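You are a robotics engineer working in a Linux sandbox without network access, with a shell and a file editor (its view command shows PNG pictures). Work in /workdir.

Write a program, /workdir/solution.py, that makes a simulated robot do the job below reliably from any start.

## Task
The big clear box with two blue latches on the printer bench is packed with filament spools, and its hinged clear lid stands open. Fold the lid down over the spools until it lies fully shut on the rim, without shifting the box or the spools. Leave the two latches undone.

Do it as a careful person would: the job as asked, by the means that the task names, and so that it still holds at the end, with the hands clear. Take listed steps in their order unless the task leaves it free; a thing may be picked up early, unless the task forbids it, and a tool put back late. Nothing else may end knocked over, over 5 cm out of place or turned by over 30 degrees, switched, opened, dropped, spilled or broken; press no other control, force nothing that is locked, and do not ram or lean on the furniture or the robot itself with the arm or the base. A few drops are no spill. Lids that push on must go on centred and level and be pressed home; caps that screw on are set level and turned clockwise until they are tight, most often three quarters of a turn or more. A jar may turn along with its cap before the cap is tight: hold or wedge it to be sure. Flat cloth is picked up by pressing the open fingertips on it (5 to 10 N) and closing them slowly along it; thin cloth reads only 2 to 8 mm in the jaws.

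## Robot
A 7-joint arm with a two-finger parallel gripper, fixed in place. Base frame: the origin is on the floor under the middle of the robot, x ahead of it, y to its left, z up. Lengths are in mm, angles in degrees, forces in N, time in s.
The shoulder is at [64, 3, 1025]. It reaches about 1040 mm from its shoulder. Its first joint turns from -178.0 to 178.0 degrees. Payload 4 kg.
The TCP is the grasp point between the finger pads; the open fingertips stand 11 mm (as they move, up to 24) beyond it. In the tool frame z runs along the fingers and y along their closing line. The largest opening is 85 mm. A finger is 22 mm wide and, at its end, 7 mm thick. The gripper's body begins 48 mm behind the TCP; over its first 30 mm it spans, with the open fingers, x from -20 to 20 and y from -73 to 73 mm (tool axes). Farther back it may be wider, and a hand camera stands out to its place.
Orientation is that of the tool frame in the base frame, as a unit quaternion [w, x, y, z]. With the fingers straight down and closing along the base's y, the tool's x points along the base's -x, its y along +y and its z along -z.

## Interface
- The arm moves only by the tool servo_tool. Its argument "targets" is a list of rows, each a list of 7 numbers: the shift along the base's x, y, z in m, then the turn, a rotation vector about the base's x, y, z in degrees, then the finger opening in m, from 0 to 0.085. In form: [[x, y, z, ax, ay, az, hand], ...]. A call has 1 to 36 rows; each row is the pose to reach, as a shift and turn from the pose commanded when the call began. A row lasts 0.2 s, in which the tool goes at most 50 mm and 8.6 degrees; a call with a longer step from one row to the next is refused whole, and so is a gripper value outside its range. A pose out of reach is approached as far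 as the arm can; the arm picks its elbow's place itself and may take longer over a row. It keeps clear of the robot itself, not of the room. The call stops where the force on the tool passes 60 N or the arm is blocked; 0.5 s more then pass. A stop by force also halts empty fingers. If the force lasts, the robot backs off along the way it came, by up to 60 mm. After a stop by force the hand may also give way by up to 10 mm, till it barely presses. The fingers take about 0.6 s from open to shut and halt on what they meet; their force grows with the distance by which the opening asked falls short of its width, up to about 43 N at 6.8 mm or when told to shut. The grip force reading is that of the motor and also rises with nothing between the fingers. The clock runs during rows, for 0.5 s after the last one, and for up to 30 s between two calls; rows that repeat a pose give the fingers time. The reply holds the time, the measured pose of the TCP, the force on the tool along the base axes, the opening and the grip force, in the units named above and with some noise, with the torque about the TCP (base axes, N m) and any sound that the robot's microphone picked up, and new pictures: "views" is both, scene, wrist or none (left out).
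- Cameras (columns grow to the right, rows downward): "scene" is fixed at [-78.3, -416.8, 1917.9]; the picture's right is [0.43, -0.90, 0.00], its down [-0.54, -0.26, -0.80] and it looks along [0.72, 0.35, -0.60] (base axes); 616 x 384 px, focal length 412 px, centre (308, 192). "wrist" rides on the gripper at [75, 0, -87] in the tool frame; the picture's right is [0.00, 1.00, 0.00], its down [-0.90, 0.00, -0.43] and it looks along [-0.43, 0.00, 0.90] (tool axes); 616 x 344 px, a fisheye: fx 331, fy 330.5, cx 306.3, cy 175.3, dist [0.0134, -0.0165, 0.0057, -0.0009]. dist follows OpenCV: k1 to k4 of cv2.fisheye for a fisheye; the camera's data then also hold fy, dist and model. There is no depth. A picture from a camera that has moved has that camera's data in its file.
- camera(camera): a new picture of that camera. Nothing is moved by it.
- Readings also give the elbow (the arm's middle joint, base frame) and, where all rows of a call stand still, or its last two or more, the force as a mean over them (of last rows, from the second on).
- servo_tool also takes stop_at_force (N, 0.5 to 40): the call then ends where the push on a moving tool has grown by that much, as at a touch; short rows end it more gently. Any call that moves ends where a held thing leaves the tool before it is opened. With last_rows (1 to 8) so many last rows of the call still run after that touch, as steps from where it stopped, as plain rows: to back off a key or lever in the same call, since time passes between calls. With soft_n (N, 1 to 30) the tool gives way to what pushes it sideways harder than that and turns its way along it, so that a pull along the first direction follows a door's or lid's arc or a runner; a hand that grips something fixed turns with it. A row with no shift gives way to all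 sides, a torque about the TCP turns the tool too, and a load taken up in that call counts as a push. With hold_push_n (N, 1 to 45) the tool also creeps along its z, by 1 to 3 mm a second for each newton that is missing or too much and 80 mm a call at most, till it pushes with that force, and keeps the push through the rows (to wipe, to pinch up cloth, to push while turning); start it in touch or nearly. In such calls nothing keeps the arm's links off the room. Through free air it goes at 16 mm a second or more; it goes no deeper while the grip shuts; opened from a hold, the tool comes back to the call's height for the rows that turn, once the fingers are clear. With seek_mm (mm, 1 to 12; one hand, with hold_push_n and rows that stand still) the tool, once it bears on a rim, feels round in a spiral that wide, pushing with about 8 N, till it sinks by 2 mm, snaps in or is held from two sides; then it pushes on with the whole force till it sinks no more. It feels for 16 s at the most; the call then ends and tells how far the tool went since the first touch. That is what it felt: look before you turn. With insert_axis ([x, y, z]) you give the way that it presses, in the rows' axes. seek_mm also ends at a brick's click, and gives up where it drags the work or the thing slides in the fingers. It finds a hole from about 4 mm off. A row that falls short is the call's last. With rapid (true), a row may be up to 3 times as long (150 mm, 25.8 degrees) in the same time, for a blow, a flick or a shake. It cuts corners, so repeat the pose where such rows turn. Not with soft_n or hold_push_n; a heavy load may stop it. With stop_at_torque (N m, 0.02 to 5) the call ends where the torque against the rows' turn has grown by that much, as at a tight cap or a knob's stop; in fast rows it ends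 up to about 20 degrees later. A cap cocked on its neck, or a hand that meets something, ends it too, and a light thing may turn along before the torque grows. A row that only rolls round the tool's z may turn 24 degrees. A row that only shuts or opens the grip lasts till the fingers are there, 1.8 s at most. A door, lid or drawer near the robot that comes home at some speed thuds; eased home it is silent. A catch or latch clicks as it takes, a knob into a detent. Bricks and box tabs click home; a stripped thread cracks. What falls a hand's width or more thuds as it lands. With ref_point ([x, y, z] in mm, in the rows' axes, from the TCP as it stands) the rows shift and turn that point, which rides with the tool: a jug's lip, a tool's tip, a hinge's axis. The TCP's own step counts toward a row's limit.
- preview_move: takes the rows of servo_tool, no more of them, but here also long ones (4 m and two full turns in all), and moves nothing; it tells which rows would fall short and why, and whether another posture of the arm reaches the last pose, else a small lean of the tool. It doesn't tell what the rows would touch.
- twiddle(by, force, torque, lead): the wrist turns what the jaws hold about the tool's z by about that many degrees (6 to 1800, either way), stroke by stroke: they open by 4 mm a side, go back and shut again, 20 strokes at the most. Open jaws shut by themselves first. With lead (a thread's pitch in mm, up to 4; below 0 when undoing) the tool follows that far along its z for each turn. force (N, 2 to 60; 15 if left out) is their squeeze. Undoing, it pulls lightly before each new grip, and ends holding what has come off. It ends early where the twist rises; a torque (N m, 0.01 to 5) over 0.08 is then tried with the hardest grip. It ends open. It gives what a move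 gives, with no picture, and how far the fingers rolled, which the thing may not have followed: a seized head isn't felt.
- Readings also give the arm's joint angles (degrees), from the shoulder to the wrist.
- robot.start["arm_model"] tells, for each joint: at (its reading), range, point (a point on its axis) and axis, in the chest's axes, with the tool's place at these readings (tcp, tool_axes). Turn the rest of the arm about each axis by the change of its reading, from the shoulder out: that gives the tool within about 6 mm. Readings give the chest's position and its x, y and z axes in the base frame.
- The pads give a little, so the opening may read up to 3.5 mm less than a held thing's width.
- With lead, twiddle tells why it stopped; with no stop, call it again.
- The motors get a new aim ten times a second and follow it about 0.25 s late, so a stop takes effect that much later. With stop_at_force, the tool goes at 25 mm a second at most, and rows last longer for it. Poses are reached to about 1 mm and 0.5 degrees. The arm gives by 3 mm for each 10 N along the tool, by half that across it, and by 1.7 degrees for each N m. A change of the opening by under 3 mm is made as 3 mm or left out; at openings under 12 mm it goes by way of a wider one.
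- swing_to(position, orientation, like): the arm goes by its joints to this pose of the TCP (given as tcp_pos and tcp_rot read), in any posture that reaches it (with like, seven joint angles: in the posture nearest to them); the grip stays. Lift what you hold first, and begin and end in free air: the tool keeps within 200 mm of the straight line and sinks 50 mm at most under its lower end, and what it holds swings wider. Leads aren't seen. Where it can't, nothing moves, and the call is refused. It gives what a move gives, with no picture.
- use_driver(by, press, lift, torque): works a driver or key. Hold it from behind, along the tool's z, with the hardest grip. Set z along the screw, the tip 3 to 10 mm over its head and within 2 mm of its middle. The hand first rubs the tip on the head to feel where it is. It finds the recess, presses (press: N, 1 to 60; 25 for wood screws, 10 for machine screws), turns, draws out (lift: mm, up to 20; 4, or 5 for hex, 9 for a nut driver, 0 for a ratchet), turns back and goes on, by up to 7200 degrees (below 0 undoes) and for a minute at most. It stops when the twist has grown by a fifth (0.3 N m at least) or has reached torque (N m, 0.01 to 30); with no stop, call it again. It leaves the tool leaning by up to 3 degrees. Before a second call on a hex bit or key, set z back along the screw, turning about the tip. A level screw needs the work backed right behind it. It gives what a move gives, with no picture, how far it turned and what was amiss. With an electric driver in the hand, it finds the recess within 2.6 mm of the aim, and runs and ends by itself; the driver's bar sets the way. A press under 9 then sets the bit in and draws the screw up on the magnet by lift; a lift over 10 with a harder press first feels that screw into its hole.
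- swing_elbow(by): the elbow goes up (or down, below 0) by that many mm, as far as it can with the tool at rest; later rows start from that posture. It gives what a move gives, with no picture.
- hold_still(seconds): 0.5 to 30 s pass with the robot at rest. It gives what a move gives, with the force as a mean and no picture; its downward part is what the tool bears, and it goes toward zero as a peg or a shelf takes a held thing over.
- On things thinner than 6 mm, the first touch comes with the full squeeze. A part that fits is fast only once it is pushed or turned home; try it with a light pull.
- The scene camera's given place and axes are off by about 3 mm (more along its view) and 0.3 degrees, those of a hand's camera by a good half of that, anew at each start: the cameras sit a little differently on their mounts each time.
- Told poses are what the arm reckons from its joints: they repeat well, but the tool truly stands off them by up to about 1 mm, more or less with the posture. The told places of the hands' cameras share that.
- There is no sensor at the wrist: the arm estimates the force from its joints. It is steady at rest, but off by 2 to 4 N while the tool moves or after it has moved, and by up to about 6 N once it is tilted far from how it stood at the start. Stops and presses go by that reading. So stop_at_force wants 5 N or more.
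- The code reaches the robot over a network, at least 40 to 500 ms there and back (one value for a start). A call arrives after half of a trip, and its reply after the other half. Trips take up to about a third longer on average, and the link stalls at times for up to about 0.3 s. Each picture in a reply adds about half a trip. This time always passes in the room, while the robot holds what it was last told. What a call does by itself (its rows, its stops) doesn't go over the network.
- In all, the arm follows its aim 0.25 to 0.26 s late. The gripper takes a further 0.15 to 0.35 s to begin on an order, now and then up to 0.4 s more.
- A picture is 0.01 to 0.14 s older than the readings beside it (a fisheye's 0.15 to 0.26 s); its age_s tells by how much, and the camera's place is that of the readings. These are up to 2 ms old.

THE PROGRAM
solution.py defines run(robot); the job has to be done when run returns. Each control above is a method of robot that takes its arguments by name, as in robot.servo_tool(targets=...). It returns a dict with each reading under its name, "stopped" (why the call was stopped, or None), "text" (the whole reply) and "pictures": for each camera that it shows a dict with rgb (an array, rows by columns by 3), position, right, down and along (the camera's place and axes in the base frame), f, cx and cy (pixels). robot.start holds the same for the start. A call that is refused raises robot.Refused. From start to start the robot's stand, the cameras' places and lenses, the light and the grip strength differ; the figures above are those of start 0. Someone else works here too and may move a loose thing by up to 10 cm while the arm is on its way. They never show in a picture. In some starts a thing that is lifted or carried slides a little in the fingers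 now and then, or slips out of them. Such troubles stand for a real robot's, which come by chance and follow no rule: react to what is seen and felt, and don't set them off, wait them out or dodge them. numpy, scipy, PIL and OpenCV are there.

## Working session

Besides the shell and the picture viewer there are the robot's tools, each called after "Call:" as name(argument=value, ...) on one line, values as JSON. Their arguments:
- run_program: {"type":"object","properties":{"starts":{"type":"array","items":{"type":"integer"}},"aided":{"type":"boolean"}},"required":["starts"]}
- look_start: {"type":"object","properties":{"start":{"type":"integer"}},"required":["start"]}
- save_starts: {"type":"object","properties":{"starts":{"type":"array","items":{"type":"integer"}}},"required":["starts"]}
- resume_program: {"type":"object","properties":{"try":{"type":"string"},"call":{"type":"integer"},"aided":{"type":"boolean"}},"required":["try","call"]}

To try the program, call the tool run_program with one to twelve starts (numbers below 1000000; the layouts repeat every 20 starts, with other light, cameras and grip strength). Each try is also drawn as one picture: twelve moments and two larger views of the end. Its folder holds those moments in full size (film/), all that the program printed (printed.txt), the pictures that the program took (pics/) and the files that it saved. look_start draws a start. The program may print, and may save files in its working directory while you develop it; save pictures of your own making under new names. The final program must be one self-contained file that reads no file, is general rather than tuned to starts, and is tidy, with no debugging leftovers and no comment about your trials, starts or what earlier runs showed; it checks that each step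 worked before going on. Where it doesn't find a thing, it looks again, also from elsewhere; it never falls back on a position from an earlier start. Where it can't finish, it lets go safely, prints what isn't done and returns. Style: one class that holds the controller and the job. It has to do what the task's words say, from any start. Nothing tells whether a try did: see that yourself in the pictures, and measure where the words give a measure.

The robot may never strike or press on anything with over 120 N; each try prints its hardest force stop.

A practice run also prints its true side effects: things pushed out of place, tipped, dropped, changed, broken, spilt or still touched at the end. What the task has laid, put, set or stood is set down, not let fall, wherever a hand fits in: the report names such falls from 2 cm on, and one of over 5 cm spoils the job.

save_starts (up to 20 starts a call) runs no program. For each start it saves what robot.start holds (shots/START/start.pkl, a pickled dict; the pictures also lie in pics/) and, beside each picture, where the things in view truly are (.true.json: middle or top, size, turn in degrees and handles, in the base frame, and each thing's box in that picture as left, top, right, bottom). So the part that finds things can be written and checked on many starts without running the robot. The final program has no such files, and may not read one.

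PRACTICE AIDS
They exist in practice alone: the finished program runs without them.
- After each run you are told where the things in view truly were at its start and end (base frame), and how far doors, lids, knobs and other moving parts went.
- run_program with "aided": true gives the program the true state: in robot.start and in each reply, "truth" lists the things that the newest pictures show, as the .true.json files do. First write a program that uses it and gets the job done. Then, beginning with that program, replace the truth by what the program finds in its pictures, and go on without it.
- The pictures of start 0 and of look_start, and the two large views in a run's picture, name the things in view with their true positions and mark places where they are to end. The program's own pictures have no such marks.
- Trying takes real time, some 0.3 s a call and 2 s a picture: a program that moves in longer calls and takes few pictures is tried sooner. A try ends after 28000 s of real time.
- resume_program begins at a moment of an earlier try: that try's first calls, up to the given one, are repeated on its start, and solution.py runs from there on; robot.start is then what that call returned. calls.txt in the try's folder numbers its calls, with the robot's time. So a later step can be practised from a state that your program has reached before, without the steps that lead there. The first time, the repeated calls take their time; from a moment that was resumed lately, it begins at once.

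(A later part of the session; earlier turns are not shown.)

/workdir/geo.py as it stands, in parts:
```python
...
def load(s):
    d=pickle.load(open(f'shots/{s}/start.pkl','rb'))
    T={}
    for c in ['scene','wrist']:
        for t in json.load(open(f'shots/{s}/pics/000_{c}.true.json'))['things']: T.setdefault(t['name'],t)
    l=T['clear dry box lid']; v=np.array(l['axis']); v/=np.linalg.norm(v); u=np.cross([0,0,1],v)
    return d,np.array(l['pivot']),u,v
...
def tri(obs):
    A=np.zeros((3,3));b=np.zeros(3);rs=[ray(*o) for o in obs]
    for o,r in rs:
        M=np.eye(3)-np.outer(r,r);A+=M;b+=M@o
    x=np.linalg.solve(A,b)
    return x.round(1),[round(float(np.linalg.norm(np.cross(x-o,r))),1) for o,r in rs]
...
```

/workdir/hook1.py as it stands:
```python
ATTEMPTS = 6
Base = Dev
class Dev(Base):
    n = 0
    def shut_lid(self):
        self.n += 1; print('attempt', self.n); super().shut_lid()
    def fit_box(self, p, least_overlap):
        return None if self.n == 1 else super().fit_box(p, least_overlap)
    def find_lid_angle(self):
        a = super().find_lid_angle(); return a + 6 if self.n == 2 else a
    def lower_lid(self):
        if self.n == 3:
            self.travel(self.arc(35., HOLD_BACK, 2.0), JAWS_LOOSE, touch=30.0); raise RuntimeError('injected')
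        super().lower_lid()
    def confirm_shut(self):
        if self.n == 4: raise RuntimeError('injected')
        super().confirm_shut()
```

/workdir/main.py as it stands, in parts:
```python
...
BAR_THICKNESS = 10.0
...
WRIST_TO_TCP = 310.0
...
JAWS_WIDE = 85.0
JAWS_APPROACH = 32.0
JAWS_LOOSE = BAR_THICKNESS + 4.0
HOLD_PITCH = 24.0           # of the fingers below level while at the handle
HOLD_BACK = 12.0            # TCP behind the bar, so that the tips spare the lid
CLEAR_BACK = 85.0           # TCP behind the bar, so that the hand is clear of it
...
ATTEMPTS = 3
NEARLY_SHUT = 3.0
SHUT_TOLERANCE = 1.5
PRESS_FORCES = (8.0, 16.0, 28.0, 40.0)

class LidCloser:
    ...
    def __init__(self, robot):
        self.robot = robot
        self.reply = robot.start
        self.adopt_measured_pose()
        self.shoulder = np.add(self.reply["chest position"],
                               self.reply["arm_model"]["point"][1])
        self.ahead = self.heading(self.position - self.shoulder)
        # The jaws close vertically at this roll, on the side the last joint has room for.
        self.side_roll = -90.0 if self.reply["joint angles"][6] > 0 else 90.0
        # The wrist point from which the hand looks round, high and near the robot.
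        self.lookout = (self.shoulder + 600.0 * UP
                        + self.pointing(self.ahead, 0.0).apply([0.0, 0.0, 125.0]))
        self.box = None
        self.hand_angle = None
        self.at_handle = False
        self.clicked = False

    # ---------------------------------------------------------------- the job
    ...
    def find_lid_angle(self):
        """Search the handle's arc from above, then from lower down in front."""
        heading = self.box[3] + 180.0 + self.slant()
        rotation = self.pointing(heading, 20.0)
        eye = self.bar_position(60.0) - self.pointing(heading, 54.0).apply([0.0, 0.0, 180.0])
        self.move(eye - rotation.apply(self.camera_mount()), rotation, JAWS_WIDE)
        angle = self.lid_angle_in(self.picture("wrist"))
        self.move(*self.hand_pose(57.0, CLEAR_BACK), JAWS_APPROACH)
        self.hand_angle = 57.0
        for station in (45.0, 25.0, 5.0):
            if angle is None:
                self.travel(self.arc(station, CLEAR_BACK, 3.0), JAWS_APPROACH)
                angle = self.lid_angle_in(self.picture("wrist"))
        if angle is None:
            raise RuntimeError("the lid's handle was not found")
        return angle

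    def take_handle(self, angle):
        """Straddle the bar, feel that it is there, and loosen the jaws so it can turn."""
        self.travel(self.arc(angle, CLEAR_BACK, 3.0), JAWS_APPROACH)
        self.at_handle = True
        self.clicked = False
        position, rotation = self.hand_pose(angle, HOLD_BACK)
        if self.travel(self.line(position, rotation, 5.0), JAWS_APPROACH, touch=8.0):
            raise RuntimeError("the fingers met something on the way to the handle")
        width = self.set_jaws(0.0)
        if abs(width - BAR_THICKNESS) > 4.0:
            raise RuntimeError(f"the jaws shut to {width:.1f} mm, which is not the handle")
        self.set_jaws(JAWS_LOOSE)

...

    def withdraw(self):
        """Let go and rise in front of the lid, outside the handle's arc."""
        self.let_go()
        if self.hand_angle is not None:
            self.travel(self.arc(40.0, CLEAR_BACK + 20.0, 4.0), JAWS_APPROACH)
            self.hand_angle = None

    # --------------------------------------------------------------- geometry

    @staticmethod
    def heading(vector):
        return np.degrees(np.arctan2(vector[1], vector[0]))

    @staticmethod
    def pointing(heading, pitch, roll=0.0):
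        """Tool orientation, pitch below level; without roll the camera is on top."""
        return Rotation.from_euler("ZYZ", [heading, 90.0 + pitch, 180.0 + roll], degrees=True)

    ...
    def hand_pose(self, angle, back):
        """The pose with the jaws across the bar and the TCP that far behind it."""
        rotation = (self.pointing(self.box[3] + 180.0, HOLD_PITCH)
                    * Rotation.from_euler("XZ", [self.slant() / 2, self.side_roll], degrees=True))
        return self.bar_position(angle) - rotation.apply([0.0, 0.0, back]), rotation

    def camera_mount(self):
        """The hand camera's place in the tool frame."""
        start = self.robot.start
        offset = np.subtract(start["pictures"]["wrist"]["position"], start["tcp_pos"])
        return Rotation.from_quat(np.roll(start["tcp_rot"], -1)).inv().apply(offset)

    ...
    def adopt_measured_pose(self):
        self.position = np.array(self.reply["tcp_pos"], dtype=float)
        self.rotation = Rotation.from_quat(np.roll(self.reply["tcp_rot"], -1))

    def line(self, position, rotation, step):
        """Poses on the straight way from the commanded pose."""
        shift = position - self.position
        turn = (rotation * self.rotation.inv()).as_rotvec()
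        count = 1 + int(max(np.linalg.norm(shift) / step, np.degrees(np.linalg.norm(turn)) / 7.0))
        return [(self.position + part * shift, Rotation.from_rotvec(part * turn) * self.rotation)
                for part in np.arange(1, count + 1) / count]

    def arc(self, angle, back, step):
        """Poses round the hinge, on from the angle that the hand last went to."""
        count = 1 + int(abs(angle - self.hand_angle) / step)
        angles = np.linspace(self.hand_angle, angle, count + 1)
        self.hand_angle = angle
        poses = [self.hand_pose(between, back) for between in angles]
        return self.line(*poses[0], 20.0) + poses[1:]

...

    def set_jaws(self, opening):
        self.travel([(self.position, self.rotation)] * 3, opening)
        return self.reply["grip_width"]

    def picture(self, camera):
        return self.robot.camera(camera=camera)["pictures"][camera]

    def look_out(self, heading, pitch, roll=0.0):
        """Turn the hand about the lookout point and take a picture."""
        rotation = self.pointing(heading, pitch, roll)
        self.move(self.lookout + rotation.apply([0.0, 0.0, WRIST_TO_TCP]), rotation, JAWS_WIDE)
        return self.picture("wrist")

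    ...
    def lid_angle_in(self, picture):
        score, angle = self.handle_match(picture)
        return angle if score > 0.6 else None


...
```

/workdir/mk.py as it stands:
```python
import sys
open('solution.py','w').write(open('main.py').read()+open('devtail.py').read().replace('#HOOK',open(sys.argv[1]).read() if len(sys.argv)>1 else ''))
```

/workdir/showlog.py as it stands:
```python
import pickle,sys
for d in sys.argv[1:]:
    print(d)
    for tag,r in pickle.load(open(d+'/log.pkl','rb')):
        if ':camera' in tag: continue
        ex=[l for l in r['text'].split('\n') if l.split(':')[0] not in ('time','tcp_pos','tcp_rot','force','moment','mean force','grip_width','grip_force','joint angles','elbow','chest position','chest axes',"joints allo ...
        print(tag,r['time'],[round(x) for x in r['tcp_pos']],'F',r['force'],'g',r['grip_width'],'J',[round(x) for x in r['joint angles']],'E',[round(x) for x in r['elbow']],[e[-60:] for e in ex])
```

Call:
run_program(starts=[0,1,2])

```text
start 0: the program ran to its end; ended at 166 s after 78 calls; force stops 0; side effects: none; picture: runs/008_start0/film.png
truly, at the start (base frame, mm): clear dry box lid middle [728.0, -235.0, 1279.0], turned to 60.0 degrees (shut 0.0, open 88.0); clear dry box left latch middle [430.0, -45.0, 1087.0], turned to 100.0 degrees (shut 0.0, open 100.0); filament spool middle [660.0, -25.0, 968.0], turned -136.0 degrees; filament spool middle [660.0, -100.0, 968.0], turned -136.0 degrees; clear dry box middle [640.0, -235.0, 990.0], turned -90.0 degrees; filament spool middle [660.0, -215.0, 968.0], turned -136.0 degrees; clear dry box right latch middle [430.0, -425.0, 1087.0], turned to 100.0 degrees (shut 0.0, open 100.0)
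truly, at the end (base frame, mm): clear dry box lid middle [639.0, -235.0, 1124.0], turned to -0.0 degrees (shut 0.0, open 88.0); clear dry box left latch middle [430.0, -45.0, 1087.0], turned to 100.0 degrees (shut 0.0, open 100.0); clear dry box right latch middle [430.0, -425.0, 1087.0], turned to 100.0 degrees (shut 0.0, open 100.0); clear dry box middle [640.0, -235.0, 990.0], turned -90.0 degrees; filament spool middle [660.0, -215.0, 969.0], turned -180.0 degrees; filament spool middle [660.0, -325.0, 969.0], turned -180.0 degrees; filament spool middle [660.0, -100.0, 969.0], turned -180.0 degrees; filament spool middle [660.0, -25.0, 969.0], turned -180.0 degrees; filament spool middle [660.0, -435.0, 969.0], turned -180.0 degrees
truly, parts that move: clear dry box lid turns from 0 (shut) to 88 (open) degrees: 60 at the start, -0 to 60.1 on the way, -0 at the end; clear dry box left latch turns from 0 (shut) to 100 (open) degrees: 100 at the start, 100 to 100 on the way, 100 at the end; clear dry box right latch turns from 0 (shut) to 100 (open) degrees: 100 at the start, 100 to 100 on the way, 100 at the end
attempt 1
Step shut_lid failed: the two blue latches were not found
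attempt 2
box ([821.0, -231.4, 1128.7, 180.1], [0.83, 0.93, 0.92, 0.91, 0.84])
box ([821.2, -234.9, 1128.3, 180.1], [0.97, 0.92, 0.92])
handle [ 0.99 59.7 ]
Step shut_lid failed: the jaws shut to 0.0 mm, which is not the handle
attempt 3
box ([821.0, -231.0, 1129.2, 180.2], [0.84, 0.94, 0.91, 0.91, 0.84])
box ([821.2, -235.2, 1128.4, 180.1], [0.97, 0.93, 0.92])
handle [ 0.99 58.7 ]
Step shut_lid failed: injected
attempt 4
box ([821.8, -231.4, 1128.7, 180.1], [0.81, 0.94, 0.9, 0.92, 0.83])
box ([821.4, -235.9, 1127.2, 180.0], [0.96, 0.93, 0.94])
handle [ 0.34 63.92]
handle [ 0.22 44.7 ]
handle [ 0.89 -1.  ]
Step shut_lid failed: the arm fell short of its aim
Step withdraw failed: the arm fell short of its aim
Not done: the lid could not be shut and confirmed.
let_go heard: click

start 1: the program ran to its end; ended at 140 s after 78 calls; force stops 0; side effects: none; picture: runs/008_start1/film.png
truly, at the start (base frame, mm): clear dry box lid middle [667.0, -9.0, 1279.0], turned to 60.0 degrees (shut 0.0, open 88.0); clear dry box right latch middle [322.0, 67.0, 1087.0], turned to 100.0 degrees (shut 0.0, open 100.0); clear dry box middle [605.0, 53.0, 990.0], turned -135.0 degrees; filament spool middle [555.0, -25.0, 968.0], turned 179.0 degrees; filament spool middle [633.0, 53.0, 968.0], turned 179.0 degrees; clear dry box left latch middle [590.0, 336.0, 1087.0], turned to 100.0 degrees (shut 0.0, open 100.0); filament spool middle [477.0, -103.0, 968.0], turned 179.0 degrees; filament spool middle [714.0, 134.0, 968.0], turned 179.0 degrees; filament spool middle [767.0, 187.0, 968.0], turned 179.0 degrees; tied cable coil middle [813.0, -162.0, 1208.0], turned -135.0 degrees
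truly, at the end (base frame, mm): clear dry box lid middle [603.0, 54.0, 1124.0], turned to -0.0 degrees (shut 0.0, open 88.0); clear dry box right latch middle [321.0, 67.0, 1087.0], turned to 100.0 degrees (shut 0.0, open 100.0); clear dry box left latch middle [589.0, 336.0, 1087.0], turned to 100.0 degrees (shut 0.0, open 100.0); clear dry box middle [604.0, 54.0, 990.0], turned -135.0 degrees; filament spool middle [632.0, 53.0, 969.0], turned 135.0 degrees; filament spool middle [555.0, -25.0, 969.0], turned 135.0 degrees; filament spool middle [714.0, 135.0, 969.0], turned 135.0 degrees; filament spool middle [477.0, -102.0, 969.0], turned 135.0 degrees; filament spool middle [767.0, 188.0, 969.0], turned 135.0 degrees
truly, parts that move: clear dry box lid turns from 0 (shut) to 88 (open) degrees: 60 at the start, -0 to 60 on the way, -0 at the end; clear dry box right latch turns from 0 (shut) to 100 (open) degrees: 100 at the start, 100 to 100 on the way, 100 at the end; clear dry box left latch turns from 0 (shut) to 100 (open) degrees: 100 at the start, 100 to 100 on the way, 100 at the end
attempt 1
Step shut_lid failed: the two blue latches were not found
attempt 2
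box ([731.2, -71.7, 1129.7, 134.8], [0.95, 0.83, 0.88, 0.83, 0.87])
box ([727.9, -71.8, 1125.0, 134.8], [0.93, 0.95, 0.92])
handle [ 0.98 60.23]
Step shut_lid failed: the fingers met something on the way to the handle
attempt 3
box ([731.1, -71.7, 1129.7, 134.8], [0.96, 0.84, 0.89, 0.83, 0.87])
box ([728.6, -71.5, 1125.1, 134.9], [0.96, 0.95, 0.93])
handle [ 0.95 59.3 ]
Step shut_lid failed: injected
attempt 4
box ([731.3, -71.7, 1129.6, 134.8], [0.96, 0.84, 0.87, 0.83, 0.87])
box ([728.2, -71.9, 1125.5, 134.8], [0.95, 0.95, 0.93])
handle [ 0.36 59.3 ]
handle [ 0.47 41.62]
handle [0.88 0.38]
Step shut_lid failed: the arm fell short of its aim
Step withdraw failed: the arm fell short of its aim
Not done: the lid could not be shut and confirmed.
let_go heard: click

start 2: the program ran to its end; ended at 137 s after 77 calls; force stops 0; side effects: none; picture: runs/008_start2/film.png
truly, at the start (base frame, mm): clear dry box lid middle [716.0, 313.0, 1279.0], turned to 60.0 degrees (shut 0.0, open 88.0); clear dry box right latch middle [640.0, -32.0, 1087.0], turned to 100.0 degrees (shut 0.0, open 100.0); clear dry box left latch middle [371.0, 237.0, 1087.0], turned to 100.0 degrees (shut 0.0, open 100.0); filament spool middle [732.0, 202.0, 968.0], turned -91.0 degrees; clear dry box middle [654.0, 251.0, 990.0], turned -45.0 degrees; filament spool middle [810.0, 124.0, 968.0], turned -91.0 degrees; filament spool middle [654.0, 279.0, 968.0], turned -91.0 degrees
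truly, at the end (base frame, mm): clear dry box lid middle [654.0, 251.0, 1124.0], turned to -0.0 degrees (shut 0.0, open 88.0); clear dry box left latch middle [371.0, 237.0, 1087.0], turned to 100.0 degrees (shut 0.0, open 100.0); clear dry box right latch middle [640.0, -32.0, 1087.0], turned to 100.0 degrees (shut 0.0, open 100.0)
truly, parts that move: clear dry box lid turns from 0 (shut) to 88 (open) degrees: 60 at the start, -0 to 60.3 on the way, -0 at the end; clear dry box right latch turns from 0 (shut) to 100 (open) degrees: 100 at the start, 100 to 100 on the way, 100 at the end; clear dry box left latch turns from 0 (shut) to 100 (open) degrees: 100 at the start, 100 to 100 on the way, 100 at the end
attempt 1
Step shut_lid failed: the two blue latches were not found
attempt 2
box None
box ([779.7, 379.4, 1126.9, -135.0], [0.91, 0.92, 0.89, 0.97, 0.93, 0.91, 0.89])
box ([778.2, 381.7, 1126.0, -134.8], [0.93, 0.97, 0.91])
handle [ 0.98 59.92]
Step shut_lid failed: the jaws shut to 0.0 mm, which is not the handle
attempt 3
box None
box ([779.9, 379.6, 1126.6, -135.0], [0.91, 0.92, 0.88, 0.97, 0.93, 0.91, 0.88])
box ([777.9, 381.8, 1126.3, -134.8], [0.93, 0.98, 0.92])
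handle [ 0.96 58.38]
Step shut_lid failed: injected
attempt 4
box None
Step shut_lid failed: the arm fell short of its aim
attempt 5
box None
Step shut_lid failed: the arm fell short of its aim
attempt 6
box None
Step shut_lid failed: the arm fell short of its aim
Not done: the lid could not be shut and confirmed.
let_go heard: click
look_out out of reach, approached as far as the arm can: row 7 (row 7: the arm would meet the robot's body; short by 18.0 mm and 5.0 degrees)
look_out out of reach, approached as far as the arm can: row 7 (row 7: the arm would meet the robot's body; short by 18.0 mm and 5.0 degrees)
look_out out of reach, approached as far as the arm can: row 7 (row 7: the arm would meet the robot's body; short by 18.0 mm and 5.0 degrees)
```

```bash
cd /workdir; python3 showlog.py runs/008_start0 | tail -9 | cut -c1-200;  python3 showlog.py runs/008_start1 | tail -7 | cut -c1-200; python3 showlog.py runs/008_start2 | sed -n '2,24p;38,48p' | cut -c1-150; python3 showlog.py runs/007_start11 | cut -c1-150
```

```text
take_handle 143.2 [364, -225, 1154] F [-0.3, -0.9, 0.6] g 32.6 J [13, -40, 53, 133, -22, 18, 152] E [-199, -68, 1349] []
take_handle 147.4 [431, -234, 1126] F [0.9, -0.9, 0.2] g 32.6 J [34, -37, 65, 134, -22, 2, 152] E [-138, -147, 1366] []
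set_jaws 149.8 [432, -234, 1128] F [3.1, -0.2, 4.6] g 9.6 J [35, -37, 65, 134, -22, 2, 152] E [-138, -148, 1365] []
set_jaws 152.4 [432, -234, 1128] F [0.8, -0.7, -0.1] g 14.1 J [34, -37, 65, 134, -22, 2, 152] E [-138, -148, 1365] []
press_home 154.0 [432, -235, 1126] F [1.4, -0.8, 2.1] g 14.1 J [35, -37, 66, 134, -21, 2, 152] E [-139, -152, 1363] ["ose now lies on the row's line, as far along as the tool got"]
press_home 156.5 [432, -235, 1126] F [1.2, -1.3, 3.0] g 14.4 J [35, -37, 66, 134, -21, 2, 152] E [-138, -149, 1365] ["ose now lies on the row's line, as far along as the tool got"]
press_home 160.2 [431, -235, 1124] F [-1.0, 5.6, 28.3] g 17.3 J [35, -37, 66, 135, -20, 1, 151] E [-139, -152, 1363] []
set_jaws 163.2 [432, -235, 1126] F [-0.4, -2.3, 0.0] g 32.3 J [35, -37, 66, 134, -20, 1, 151] E [-139, -151, 1364] []
let_go 166.0 [363, -225, 1138] F [0.2, -0.8, 0.6] g 32.3 J [15, -41, 54, 135, -17, 16, 148] E [-201, -80, 1345] []
set_jaws 122.8 [450, 203, 1133] F [1.4, 1.1, 0.9] g 14.5 J [32, 20, -46, 110, 75, 94, -46] E [180, 66, 1423] []
press_home 124.8 [450, 202, 1129] F [2.2, 0.8, 1.7] g 14.5 J [32, 20, -46, 110, 76, 95, -46] E [182, 69, 1422] ["ose now lies on the row's line, as far along as the tool got"]
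press_home 127.2 [450, 203, 1129] F [0.9, -0.6, 4.4] g 14.9 J [33, 20, -45, 110, 76, 95, -47] E [184, 71, 1421] ["ose now lies on the row's line, as far along as the tool got"]
press_home 130.5 [450, 203, 1129] F [1.2, -1.7, 4.8] g 14.9 J [34, 21, -44, 110, 76, 96, -49] E [187, 77, 1419] ["ose now lies on the row's line, as far along as the tool got"]
press_home 134.1 [450, 204, 1126] F [4.1, 2.4, 36.6] g 18.5 J [34, 21, -44, 111, 77, 96, -49] E [186, 77, 1419] []
set_jaws 136.9 [450, 203, 1128] F [2.1, 0.9, 0.5] g 31.7 J [34, 21, -44, 111, 77, 96, -49] E [184, 76, 1420] []
let_go 139.5 [390, 234, 1133] F [1.9, -0.6, 0.4] g 31.7 J [43, 21, -46, 108, 70, 103, -50] E [174, 96, 1418] []
start 0.0 [489, -100, 1129] F [0.0, 0.0, 0.0] g 85.3 J [-2, 17, 17, 71, -5, 92, -162] E [188, -10, 1426] []
raise_hand 1.8 [489, -100, 1239] F [-0.3, -1.5, -1.3] g 85.3 J [1, 6, 17, 68, -3, 89, -165] E [104, -5, 1443] []
look_out 5.2 [384, -77, 1395] F [0.4, -1.0, -0.7] g 85.3 J [13, -18, 12, 68, 12, 88, -99] E [-63, -34, 1426] []
look_out 9.0 [385, -76, 1394] F [0.3, -1.4, 0.4] g 85.3 J [36, -20, 20, 68, 24, 91, -18] E [-50, -87, 1422] []
look_out 12.0 [334, 108, 1394] F [0.2, -2.4, -3.2] g 85.3 J [63, -24, 25, 69, 6, 91, 9] E [-13, -156, 1409] []
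look_out 14.6 [444, 26, 1470] F [-0.1, -3.3, -1.5] g 85.3 J [49, -22, 23, 68, 17, 72, -6] E [-37, -119, 1417] []
look_out 17.4 [386, -138, 1417] F [0.6, 0.1, -0.3] g 85.3 J [27, -19, 17, 68, 32, 87, -26] E [-57, -66, 1424] []
look_out 21.1 [384, -76, 1394] F [1.1, -2.2, -0.4] g 85.3 J [12, -18, 12, 68, 11, 88, -98] E [-62, -31, 1426] []
look_out 24.9 [386, -76, 1393] F [0.2, -2.2, 0.4] g 85.3 J [36, -20, 20, 68, 24, 91, -18] E [-51, -89, 1421] []
look_out 28.1 [334, 108, 1395] F [0.1, -3.9, -2.5] g 85.3 J [62, -24, 24, 68, 5, 92, 10] E [-15, -151, 1410] []
look_out 31.4 [429, -30, 1437] F [-0.1, -2.2, -0.5] g 85.3 J [41, -21, 21, 69, 21, 78, -11] E [-48, -101, 1419] []
look_out 34.3 [302, 140, 1397] F [0.3, -2.4, -2.3] g 85.3 J [68, -25, 25, 68, 2, 93, 14] E [0, -166, 1407] []
find_lid_angle 37.7 [602, 221, 1502] F [0.2, -4.6, -2.5] g 85.3 J [66, 6, 65, 56, -37, 58, 27] E [88, 41, 1443] []
find_lid_angle 41.7 [571, 187, 1478] F [-0.3, -3.1, -1.7] g 31.9 J [68, 1, 68, 59, -39, 65, -51] E [74, 10, 1445] []
take_handle 43.5 [607, 224, 1507] F [-0.3, -3.4, -2.9] g 31.9 J [48, 15, 68, 43, -59, 76, -53] E [141, 77, 1431] []
take_handle 47.5 [658, 263, 1480] F [-2.7, -6.7, 0.3] g 31.9 J [43, 22, 64, 40, -64, 73, -54] E [183, 102, 1414] []
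set_jaws 49.6 [660, 265, 1477] F [-0.3, -4.7, -3.1] g 0.0 J [43, 22, 64, 40, -64, 72, -53] E [183, 104, 1414] []
set_jaws 51.6 [658, 263, 1481] F [-2.7, -6.2, 0.4] g 31.6 J [43, 22, 64, 40, -64, 73, -54] E [184, 102, 1414] []
let_go 54.0 [610, 227, 1503] F [0.1, -4.2, -3.6] g 31.9 J [48, 15, 68, 44, -60, 76, -52] E [143, 78, 1430] []
withdraw 56.7 [499, 119, 1409] F [-1.2, -2.7, -2.6] g 31.9 J [61, -21, 43, 84, -13, 50, -58] E [-6, -134, 1418] []
look_out 59.5 [385, -77, 1394] F [0.0, -1.7, -0.2] g 85.3 J [20, -18, 14, 68, 16, 88, -102] E [-60, -49, 1425] []
look_out 63.4 [384, -77, 1394] F [0.8, -1.4, -0.5] g 85.3 J [42, -21, 21, 68, 28, 92, -21] E [-45, -102, 1420] []
look_out 66.6 [334, 108, 1394] F [-0.6, -3.4, -1.7] g 85.3 J [69, -26, 26, 69, 10, 92, 5] E [0, -170, 1405] []
look_out 112.9 [385, -76, 1394] F [0.2, -1.3, -0.5] g 84.7 J [109, 21, 164, 68, -32, 96, 28] E [29, 148, 1418] []
look_out 115.4 [346, 67, 1394] F [-0.4, -3.7, -1.9] g 84.7 J [108, 21, 167, 69, -55, 118, 57] E [30, 152, 1416] ["uld meet the robot's body; short by 
look_out 120.0 [384, -77, 1394] F [1.5, -1.6, -0.4] g 84.7 J [83, 25, 160, 69, -47, 105, -52] E [99, 178, 1404] []
look_out 123.8 [384, -77, 1394] F [0.5, -0.9, -0.4] g 84.7 J [103, 21, 162, 68, -35, 97, 31] E [41, 155, 1416] []
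look_out 126.3 [346, 68, 1394] F [0.4, -3.4, -2.1] g 84.7 J [107, 22, 167, 69, -56, 118, 58] E [31, 155, 1415] ["uld meet the robot's body; short by 1
look_out 130.9 [384, -77, 1394] F [0.3, -2.0, -0.5] g 84.7 J [83, 25, 160, 68, -48, 106, -52] E [98, 175, 1406] []
look_out 134.8 [385, -76, 1394] F [0.2, -2.1, -0.4] g 84.7 J [103, 22, 163, 69, -36, 97, 31] E [41, 156, 1415] []
look_out 137.2 [344, 68, 1394] F [0.3, -2.6, -1.8] g 84.7 J [108, 21, 168, 69, -55, 118, 58] E [28, 153, 1416] ["uld meet the robot's body; short by 1
runs/007_start11
start 0.0 [488, -100, 1130] F [0.0, 0.0, 0.0] g 85.2 J [-2, 17, 17, 71, -5, 92, -162] E [187, -10, 1426] []
raise_hand 1.9 [488, -100, 1240] F [1.2, -1.1, 0.2] g 85.2 J [0, 6, 17, 68, -3, 89, -164] E [104, -5, 1443] []
look_out 5.7 [385, -77, 1395] F [1.0, -2.3, 1.6] g 85.2 J [13, -18, 12, 69, 12, 87, -98] E [-64, -35, 1425] []
look_out 10.2 [384, -78, 1394] F [1.6, -2.9, 2.3] g 85.2 J [37, -20, 20, 69, 26, 91, -19] E [-52, -91, 1420] []
look_out 14.5 [335, 108, 1394] F [0.4, -1.0, 1.6] g 85.2 J [62, -24, 25, 68, 5, 92, 9] E [-12, -151, 1411] []
look_out 18.7 [429, -33, 1437] F [0.7, -2.1, 1.8] g 85.2 J [41, -21, 21, 69, 22, 78, -12] E [-48, -101, 1419] []
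look_out 22.2 [302, 139, 1395] F [-0.1, -2.2, 1.9] g 85.2 J [69, -25, 25, 68, 2, 93, 14] E [2, -167, 1407] []
find_lid_angle 26.5 [604, 213, 1499] F [-0.3, -2.1, 2.8] g 85.2 J [68, 6, 68, 57, -37, 57, 28] E [86, 40, 1443] []
find_lid_angle 31.3 [571, 182, 1479] F [0.9, -2.4, 2.6] g 31.6 J [68, 2, 71, 59, -41, 66, -50] E [75, 13, 1445] []
take_handle 33.1 [582, 193, 1489] F [0.7, -0.5, 2.7] g 31.6 J [61, 7, 73, 54, -51, 71, -49] E [97, 46, 1442] []
take_handle 37.4 [636, 234, 1459] F [0.3, -3.9, 2.7] g 31.6 J [52, 16, 68, 53, -60, 69, -46] E [140, 88, 1429] []
set_jaws 39.8 [635, 234, 1459] F [-0.5, -4.1, 2.7] g 10.0 J [52, 16, 68, 53, -60, 69, -47] E [140, 88, 1429] []
set_jaws 42.2 [635, 234, 1459] F [1.0, -3.8, 2.6] g 14.0 J [54, 16, 71, 54, -61, 69, -46] E [139, 91, 1428] []
lower_lid 58.8 [502, 100, 1149] F [1.7, -1.7, 1.2] g 14.4 J [79, -34, 65, 129, -20, 7, -32] E [25, -231, 1375] []
press_home 63.5 [502, 101, 1128] F [-1.3, -0.7, 4.2] g 14.4 J [83, -36, 68, 132, -19, 3, -30] E [41, -244, 1367] ['heard: click', "ose now lies on the
set_jaws 65.9 [502, 100, 1128] F [-1.2, -1.7, 2.8] g 32.4 J [83, -36, 68, 132, -19, 3, -30] E [41, -244, 1367] []
let_go 68.8 [449, 60, 1157] F [1.7, -3.0, 3.0] g 32.4 J [62, -40, 55, 132, -18, 17, -31] E [-56, -239, 1351] []
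confirm_shut 70.5 [449, 59, 1159] F [2.1, -1.8, 2.6] g 85.2 J [61, -39, 54, 131, -18, 18, -32] E [-59, -233, 1355] []
withdraw 75.3 [497, 110, 1412] F [0.8, -2.0, 2.9] g 32.8 J [51, -19, 40, 83, -21, 53, -52] E [-18, -105, 1425] []
```

View /workdir/runs/008_start0/film.png

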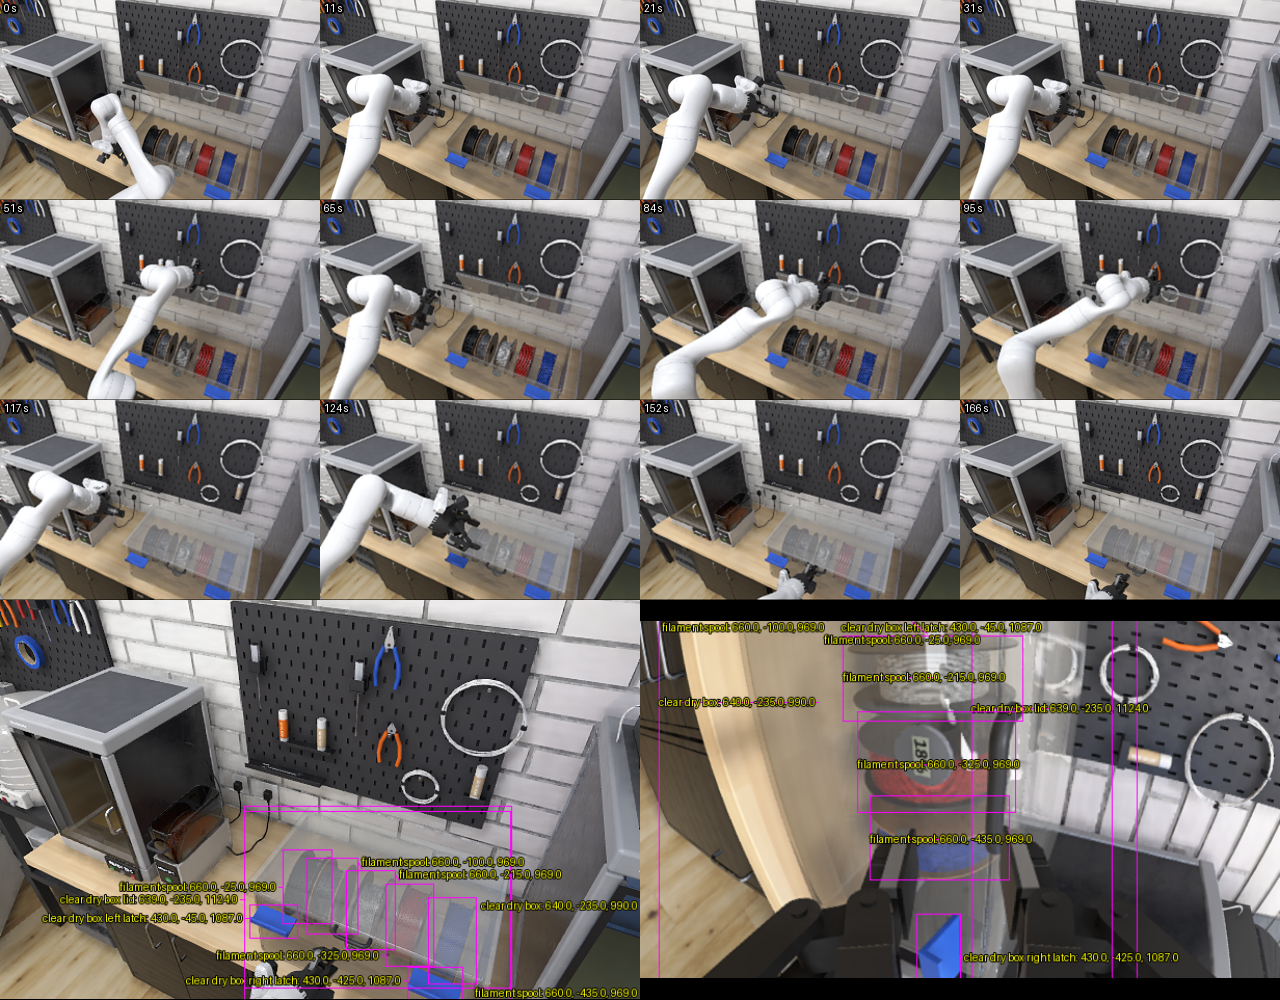

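```bash
cd /workdir; python3 - <<'E'
s=open('main.py').read()
def rep(a,b):
    global s
    assert s.count(a)==1,a
    s=s.replace(a,b)
rep('''HOLD_PITCH = 24.0           # of the fingers below level while at the handle
''','''HOLD_PITCH = ((0.0, 40.0), (31.0, 24.0))  # lid angles, and the fingers' pitch at them
''')
rep('''NEARLY_SHUT = 3.0
''','''NEARLY_SHUT = 3.0
PRESS_AIM = -5.0            # past shut, since the hand gives as it presses
''')
rep('''        self.hand_angle = None
        self.at_handle = False
        self.clicked = False
''','''        self.back = None        # how far the TCP is behind the handle's arc, while on it
        self.taken_at = None    # the lid's angle when it was taken, while it is held
        self.clicked = False
''')
rep('''        self.move(*self.hand_pose(57.0, CLEAR_BACK), JAWS_APPROACH)
        self.hand_angle = 57.0
''','''        self.move(*self.hand_pose(57.0, CLEAR_BACK), JAWS_APPROACH)
        self.back = CLEAR_BACK
''')
s=s.replace('''self.arc(station, CLEAR_BACK, 3.0)''','self.arc(station)')
a=s.index('        self.travel(self.arc(angle, CLEAR_BACK, 3.0), JAWS_APPROACH)');b=s.index('    # --------------------------------------------------------------- geometry')
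s=s[:a]+'''        self.travel(self.arc(angle), JAWS_APPROACH)
        self.back = HOLD_BACK
        if self.travel(self.line(*self.hand_pose(angle, HOLD_BACK), 5.0), JAWS_APPROACH, touch=8.0):
            raise RuntimeError("the fingers met something on the way to the handle")
        width = self.set_jaws(0.0)
        if abs(width - BAR_THICKNESS) > 4.0:
            raise RuntimeError(f"the jaws shut to {width:.1f} mm, which is not the handle")
        self.taken_at = angle
        self.set_jaws(JAWS_LOOSE)
        if angle > SHUT_TOLERANCE:
            self.clicked = False

    def lower_lid(self):
        if self.hand_angle() > NEARLY_SHUT:
            if self.travel(self.arc(NEARLY_SHUT), JAWS_LOOSE, touch=30.0):
                raise RuntimeError("the lid met resistance on its way down")

    def press_home(self):
        """Ease the lid onto the rim, pressing harder only while it has not clicked."""
        for force in PRESS_FORCES:
            path = self.line(*self.hand_pose(PRESS_AIM, HOLD_BACK), 1.5)
            if not self.travel(path, JAWS_LOOSE, touch=force):
                raise RuntimeError("the lid was not felt to land on the rim")
            if self.clicked:
                return

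    def let_go(self):
        """Open the jaws and draw back. A lid held halfway would fall, so it goes back up first."""
        if self.taken_at is not None and self.hand_angle() > NEARLY_SHUT:
            self.travel(self.arc(self.taken_at), JAWS_LOOSE, touch=30.0)
        self.taken_at = None
        if self.back == HOLD_BACK:
            self.set_jaws(JAWS_APPROACH)
            away = self.rotation.apply([0.0, 0.0, HOLD_BACK - CLEAR_BACK])
            self.travel(self.line(self.position + away, self.rotation, 10.0), JAWS_APPROACH)
            self.back = CLEAR_BACK

    def confirm_shut(self):
        """See that the lid has stayed down now that it is free."""
        for station in (0.0, 4.0, 8.0):
            self.travel(self.arc(station), JAWS_WIDE)
            angle = self.lid_angle_in(self.picture("wrist"))
            if angle is not None and angle <= SHUT_TOLERANCE:
                return
        raise RuntimeError("the lid was not seen to lie shut")

    def withdraw(self):
        """Let go and rise in front of the lid, outside the handle's arc."""
        self.let_go()
        if self.back is not None:
            self.travel(self.arc(40.0), JAWS_APPROACH)
            self.back = None

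'''+s[b:]
rep('self.pointing(self.box[3] + 180.0, HOLD_PITCH)','self.pointing(self.box[3] + 180.0, np.interp(angle, *HOLD_PITCH))')
rep('''    def camera_mount(self):''','''    def hand_angle(self):
        """The lid angle at which the hand stands on the handle's arc."""
        bar = self.position + self.rotation.apply([0.0, 0.0, self.back]) - self.box[:3]
        return np.degrees(np.arctan2(bar[2], np.hypot(bar[0], bar[1])))

    def camera_mount(self):''')
a=s.index('    def arc(self');b=s.index('    def set_jaws')
s=s[:a]+'''    def arc(self, angle):
        """Poses round the hinge, from where the hand stands to this lid angle."""
        begin = self.hand_angle()
        angles = np.linspace(begin, angle, 2 + int(abs(angle - begin) / 2.5))
        poses = [self.hand_pose(between, self.back) for between in angles]
        return self.line(*poses[0], 20.0) + poses[1:]

    def travel(self, poses, opening, touch=None, may_fall_short=False):
        """Go through the poses. Returns whether a touch of that force ended the move."""
        poses = poses + poses[-1:] * 2
        guard = {} if touch is None else {"stop_at_force": touch}
        for first in range(0, len(poses), 36):
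            stretch = poses[first:first + 36]
            rows = [np.r_[(position - self.position) / 1000.0,
                          (rotation * self.rotation.inv()).as_rotvec(degrees=True),
                          opening / 1000.0].tolist() for position, rotation in stretch]
            self.reply = self.robot.servo_tool(targets=rows, **guard)
            self.clicked |= "click" in str(self.reply.get("heard", ""))
            self.position, self.rotation = stretch[-1]
            stopped = self.reply["stopped"]
            if stopped:
                self.adopt_measured_pose()
                if guard and "force" in stopped:
                    return True
                raise RuntimeError(stopped)
            if "out of reach" in self.reply["text"]:
                self.adopt_measured_pose()
                if may_fall_short or np.linalg.norm(self.position - poses[-1][0]) < 3.0:
                    return False
                raise RuntimeError("the arm fell short of its aim")
        return False

    def move(self, position, rotation, opening, may_fall_short=False):
        """A straight move through free air."""
        self.adopt_measured_pose()
        self.travel(self.line(position, rotation, 30.0), opening, may_fall_short=may_fall_short)

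'''+s[b:]
rep('''        """Turn the hand about the lookout point and take a picture."""
        rotation = self.pointing(heading, pitch, roll)
        self.move(self.lookout + rotation.apply([0.0, 0.0, WRIST_TO_TCP]), rotation, JAWS_WIDE)
''','''        """Turn the hand about the lookout point, as far as the arm can, and take a picture."""
        rotation = self.pointing(heading, pitch, roll)
        position = self.lookout + rotation.apply([0.0, 0.0, WRIST_TO_TCP])
        self.move(position, rotation, JAWS_WIDE, may_fall_short=True)
''')
open('main.py','w').write(s)
h=open('hook1.py').read().replace('self.arc(35., HOLD_BACK, 2.0)','self.arc(35.)').replace("ATTEMPTS = 6","ATTEMPTS = 5").replace("if self.n == 4: raise","if self.n == 4: raise")
open('hook1.py','w').write(h)
E
python3 mk.py hook1.py; python3 - <<'E'
import os;os.chdir('/workdir')
from geo import *
x,e=tri([(7,(491,45)),(17,(524,232)),(4,(438,70))]);d,P,u,v=load(7);print(P*[1,1,0]+x@np.array([u,v,[0,0,1]]),e)
E
```

```text
[  -8.78516498  158.22391745 1555.2       ] [8.3, 1.1, 8.4]
```

Call:
run_program(starts=[0,1,2])

```text
start 0: the program ran to its end; ended at 243 s after 101 calls; force stops 0; side effects: none; picture: runs/009_start0/film.png
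truly, at the start (base frame, mm): clear dry box lid middle [728.0, -235.0, 1279.0], turned to 60.0 degrees (shut 0.0, open 88.0); clear dry box left latch middle [430.0, -45.0, 1087.0], turned to 100.0 degrees (shut 0.0, open 100.0); filament spool middle [660.0, -25.0, 968.0], turned -136.0 degrees; filament spool middle [660.0, -100.0, 968.0], turned -136.0 degrees; clear dry box middle [640.0, -235.0, 990.0], turned -90.0 degrees; filament spool middle [660.0, -215.0, 968.0], turned -136.0 degrees; clear dry box right latch middle [430.0, -425.0, 1087.0], turned to 100.0 degrees (shut 0.0, open 100.0)
truly, at the end (base frame, mm): clear dry box lid middle [639.0, -235.0, 1124.0], turned to -0.0 degrees (shut 0.0, open 88.0); clear dry box left latch middle [430.0, -45.0, 1087.0], turned to 100.0 degrees (shut 0.0, open 100.0); clear dry box right latch middle [430.0, -425.0, 1087.0], turned to 100.0 degrees (shut 0.0, open 100.0)
truly, parts that move: clear dry box lid turns from 0 (shut) to 88 (open) degrees: 60 at the start, -0 to 60.3 on the way, -0 at the end; clear dry box left latch turns from 0 (shut) to 100 (open) degrees: 100 at the start, 100 to 100 on the way, 100 at the end; clear dry box right latch turns from 0 (shut) to 100 (open) degrees: 100 at the start, 100 to 100 on the way, 100 at the end
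attempt 1
Step shut_lid failed: the two blue latches were not found
attempt 2
box ([821.1, -231.1, 1128.8, 180.1], [0.83, 0.94, 0.92, 0.91, 0.84])
box ([821.4, -235.3, 1127.3, 180.1], [0.97, 0.91, 0.93])
handle [ 0.99 59.77]
Step shut_lid failed: the jaws shut to 0.0 mm, which is not the handle
attempt 3
box ([821.2, -231.0, 1128.8, 180.2], [0.84, 0.94, 0.89, 0.91, 0.84])
box ([821.2, -235.2, 1127.7, 180.1], [0.97, 0.91, 0.93])
handle [ 0.99 58.55]
Step shut_lid failed: injected
attempt 4
box ([821.1, -231.2, 1128.2, 180.1], [0.85, 0.95, 0.9, 0.91, 0.84])
box ([821.4, -235.2, 1128.1, 180.1], [0.97, 0.93, 0.92])
handle [ 0.98 58.55]
Step shut_lid failed: injected
attempt 5
box ([821.9, -231.6, 1128.4, 180.1], [0.81, 0.94, 0.89, 0.92, 0.84])
box ([821.3, -235.8, 1127.3, 180.0], [0.97, 0.93, 0.93])
handle [ 0.34 63.92]
handle [ 0.24 44.77]
handle [ 0.91 -1.  ]
handle [ 0.92 -0.53]
Done: the lid lies shut and the hand is clear.
press_home heard: click

start 1: the program ran to its end; ended at 203 s after 100 calls; force stops 0; side effects: none; picture: runs/009_start1/film.png
truly, at the start (base frame, mm): clear dry box lid middle [667.0, -9.0, 1279.0], turned to 60.0 degrees (shut 0.0, open 88.0); clear dry box right latch middle [322.0, 67.0, 1087.0], turned to 100.0 degrees (shut 0.0, open 100.0); clear dry box middle [605.0, 53.0, 990.0], turned -135.0 degrees; filament spool middle [555.0, -25.0, 968.0], turned 179.0 degrees; filament spool middle [633.0, 53.0, 968.0], turned 179.0 degrees; clear dry box left latch middle [590.0, 336.0, 1087.0], turned to 100.0 degrees (shut 0.0, open 100.0); filament spool middle [477.0, -103.0, 968.0], turned 179.0 degrees; filament spool middle [714.0, 134.0, 968.0], turned 179.0 degrees; filament spool middle [767.0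, 187.0, 968.0], turned 179.0 degrees; tied cable coil middle [813.0, -162.0, 1208.0], turned -135.0 degrees
truly, at the end (base frame, mm): clear dry box lid middle [604.0, 53.0, 1124.0], turned to -0.0 degrees (shut 0.0, open 88.0); clear dry box right latch middle [322.0, 67.0, 1087.0], turned to 100.0 degrees (shut 0.0, open 100.0); clear dry box left latch middle [591.0, 336.0, 1087.0], turned to 100.0 degrees (shut 0.0, open 100.0)
truly, parts that move: clear dry box lid turns from 0 (shut) to 88 (open) degrees: 60 at the start, -0 to 60 on the way, -0 at the end; clear dry box right latch turns from 0 (shut) to 100 (open) degrees: 100 at the start, 100 to 100 on the way, 100 at the end; clear dry box left latch turns from 0 (shut) to 100 (open) degrees: 100 at the start, 100 to 100 on the way, 100 at the end
attempt 1
Step shut_lid failed: the two blue latches were not found
attempt 2
box ([731.1, -71.8, 1129.6, 134.8], [0.95, 0.83, 0.87, 0.83, 0.87])
box ([728.1, -71.7, 1124.8, 134.8], [0.93, 0.95, 0.91])
handle [ 0.98 60.23]
Step shut_lid failed: the fingers met something on the way to the handle
attempt 3
box ([731.1, -71.6, 1129.8, 134.8], [0.95, 0.83, 0.87, 0.83, 0.87])
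box ([728.1, -71.7, 1126.1, 134.9], [0.94, 0.95, 0.92])
handle [ 0.94 59.55]
Step shut_lid failed: injected
attempt 4
box ([731.2, -71.4, 1129.9, 134.8], [0.96, 0.83, 0.88, 0.83, 0.87])
box ([728.2, -72.2, 1124.6, 134.8], [0.94, 0.95, 0.91])
handle [ 0.97 59.15]
Step shut_lid failed: injected
attempt 5
box ([731.2, -71.5, 1129.8, 134.8], [0.95, 0.85, 0.89, 0.83, 0.87])
box ([728.0, -71.7, 1125.3, 134.8], [0.95, 0.95, 0.92])
handle [ 0.35 59.3 ]
handle [ 0.47 41.7 ]
handle [0.88 0.53]
handle [0.91 0.  ]
Done: the lid lies shut and the hand is clear.
press_home heard: click

start 2: the program ran to its end; ended at 236 s after 113 calls; force stops 0; side effects: none; picture: runs/009_start2/film.png
truly, at the start (base frame, mm): clear dry box lid middle [716.0, 313.0, 1279.0], turned to 60.0 degrees (shut 0.0, open 88.0); clear dry box right latch middle [640.0, -32.0, 1087.0], turned to 100.0 degrees (shut 0.0, open 100.0); clear dry box left latch middle [371.0, 237.0, 1087.0], turned to 100.0 degrees (shut 0.0, open 100.0); filament spool middle [732.0, 202.0, 968.0], turned -91.0 degrees; clear dry box middle [654.0, 251.0, 990.0], turned -45.0 degrees; filament spool middle [810.0, 124.0, 968.0], turned -91.0 degrees; filament spool middle [654.0, 279.0, 968.0], turned -91.0 degrees
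truly, at the end (base frame, mm): clear dry box lid middle [654.0, 251.0, 1124.0], turned to -0.0 degrees (shut 0.0, open 88.0); clear dry box left latch middle [371.0, 237.0, 1087.0], turned to 100.0 degrees (shut 0.0, open 100.0); clear dry box right latch middle [640.0, -32.0, 1087.0], turned to 100.0 degrees (shut 0.0, open 100.0)
truly, parts that move: clear dry box lid turns from 0 (shut) to 88 (open) degrees: 60 at the start, -0 to 60 on the way, -0 at the end; clear dry box right latch turns from 0 (shut) to 100 (open) degrees: 100 at the start, 100 to 100 on the way, 100 at the end; clear dry box left latch turns from 0 (shut) to 100 (open) degrees: 100 at the start, 100 to 100 on the way, 100 at the end
attempt 1
Step shut_lid failed: the two blue latches were not found
attempt 2
box None
box ([780.1, 379.4, 1126.7, -135.1], [0.9, 0.92, 0.88, 0.97, 0.94, 0.91, 0.88])
box ([777.9, 382.1, 1126.4, -134.7], [0.95, 0.98, 0.89])
handle [ 0.98 59.85]
Step shut_lid failed: the jaws shut to 0.0 mm, which is not the handle
attempt 3
box None
box ([779.7, 379.5, 1126.8, -135.0], [0.91, 0.92, 0.88, 0.97, 0.93, 0.91, 0.88])
box ([778.2, 382.0, 1125.4, -134.7], [0.94, 0.97, 0.91])
handle [ 0.97 58.38]
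Step shut_lid failed: injected
attempt 4
box None
box ([779.5, 379.7, 1127.0, -135.0], [0.92, 0.92, 0.88, 0.97, 0.93, 0.92, 0.88])
box ([778.2, 381.8, 1125.9, -134.8], [0.94, 0.98, 0.92])
handle [ 0.96 58.15]
Step shut_lid failed: injected
attempt 5
box None
box ([779.8, 379.3, 1127.0, -135.1], [0.91, 0.92, 0.88, 0.97, 0.94, 0.91, 0.88])
box ([777.9, 381.8, 1125.8, -134.8], [0.94, 0.98, 0.91])
handle [ 0.33 63.85]
handle [ 0.5  41.85]
handle [0.9  0.45]
handle [0.94 0.15]
Done: the lid lies shut and the hand is clear.
press_home heard: click
```

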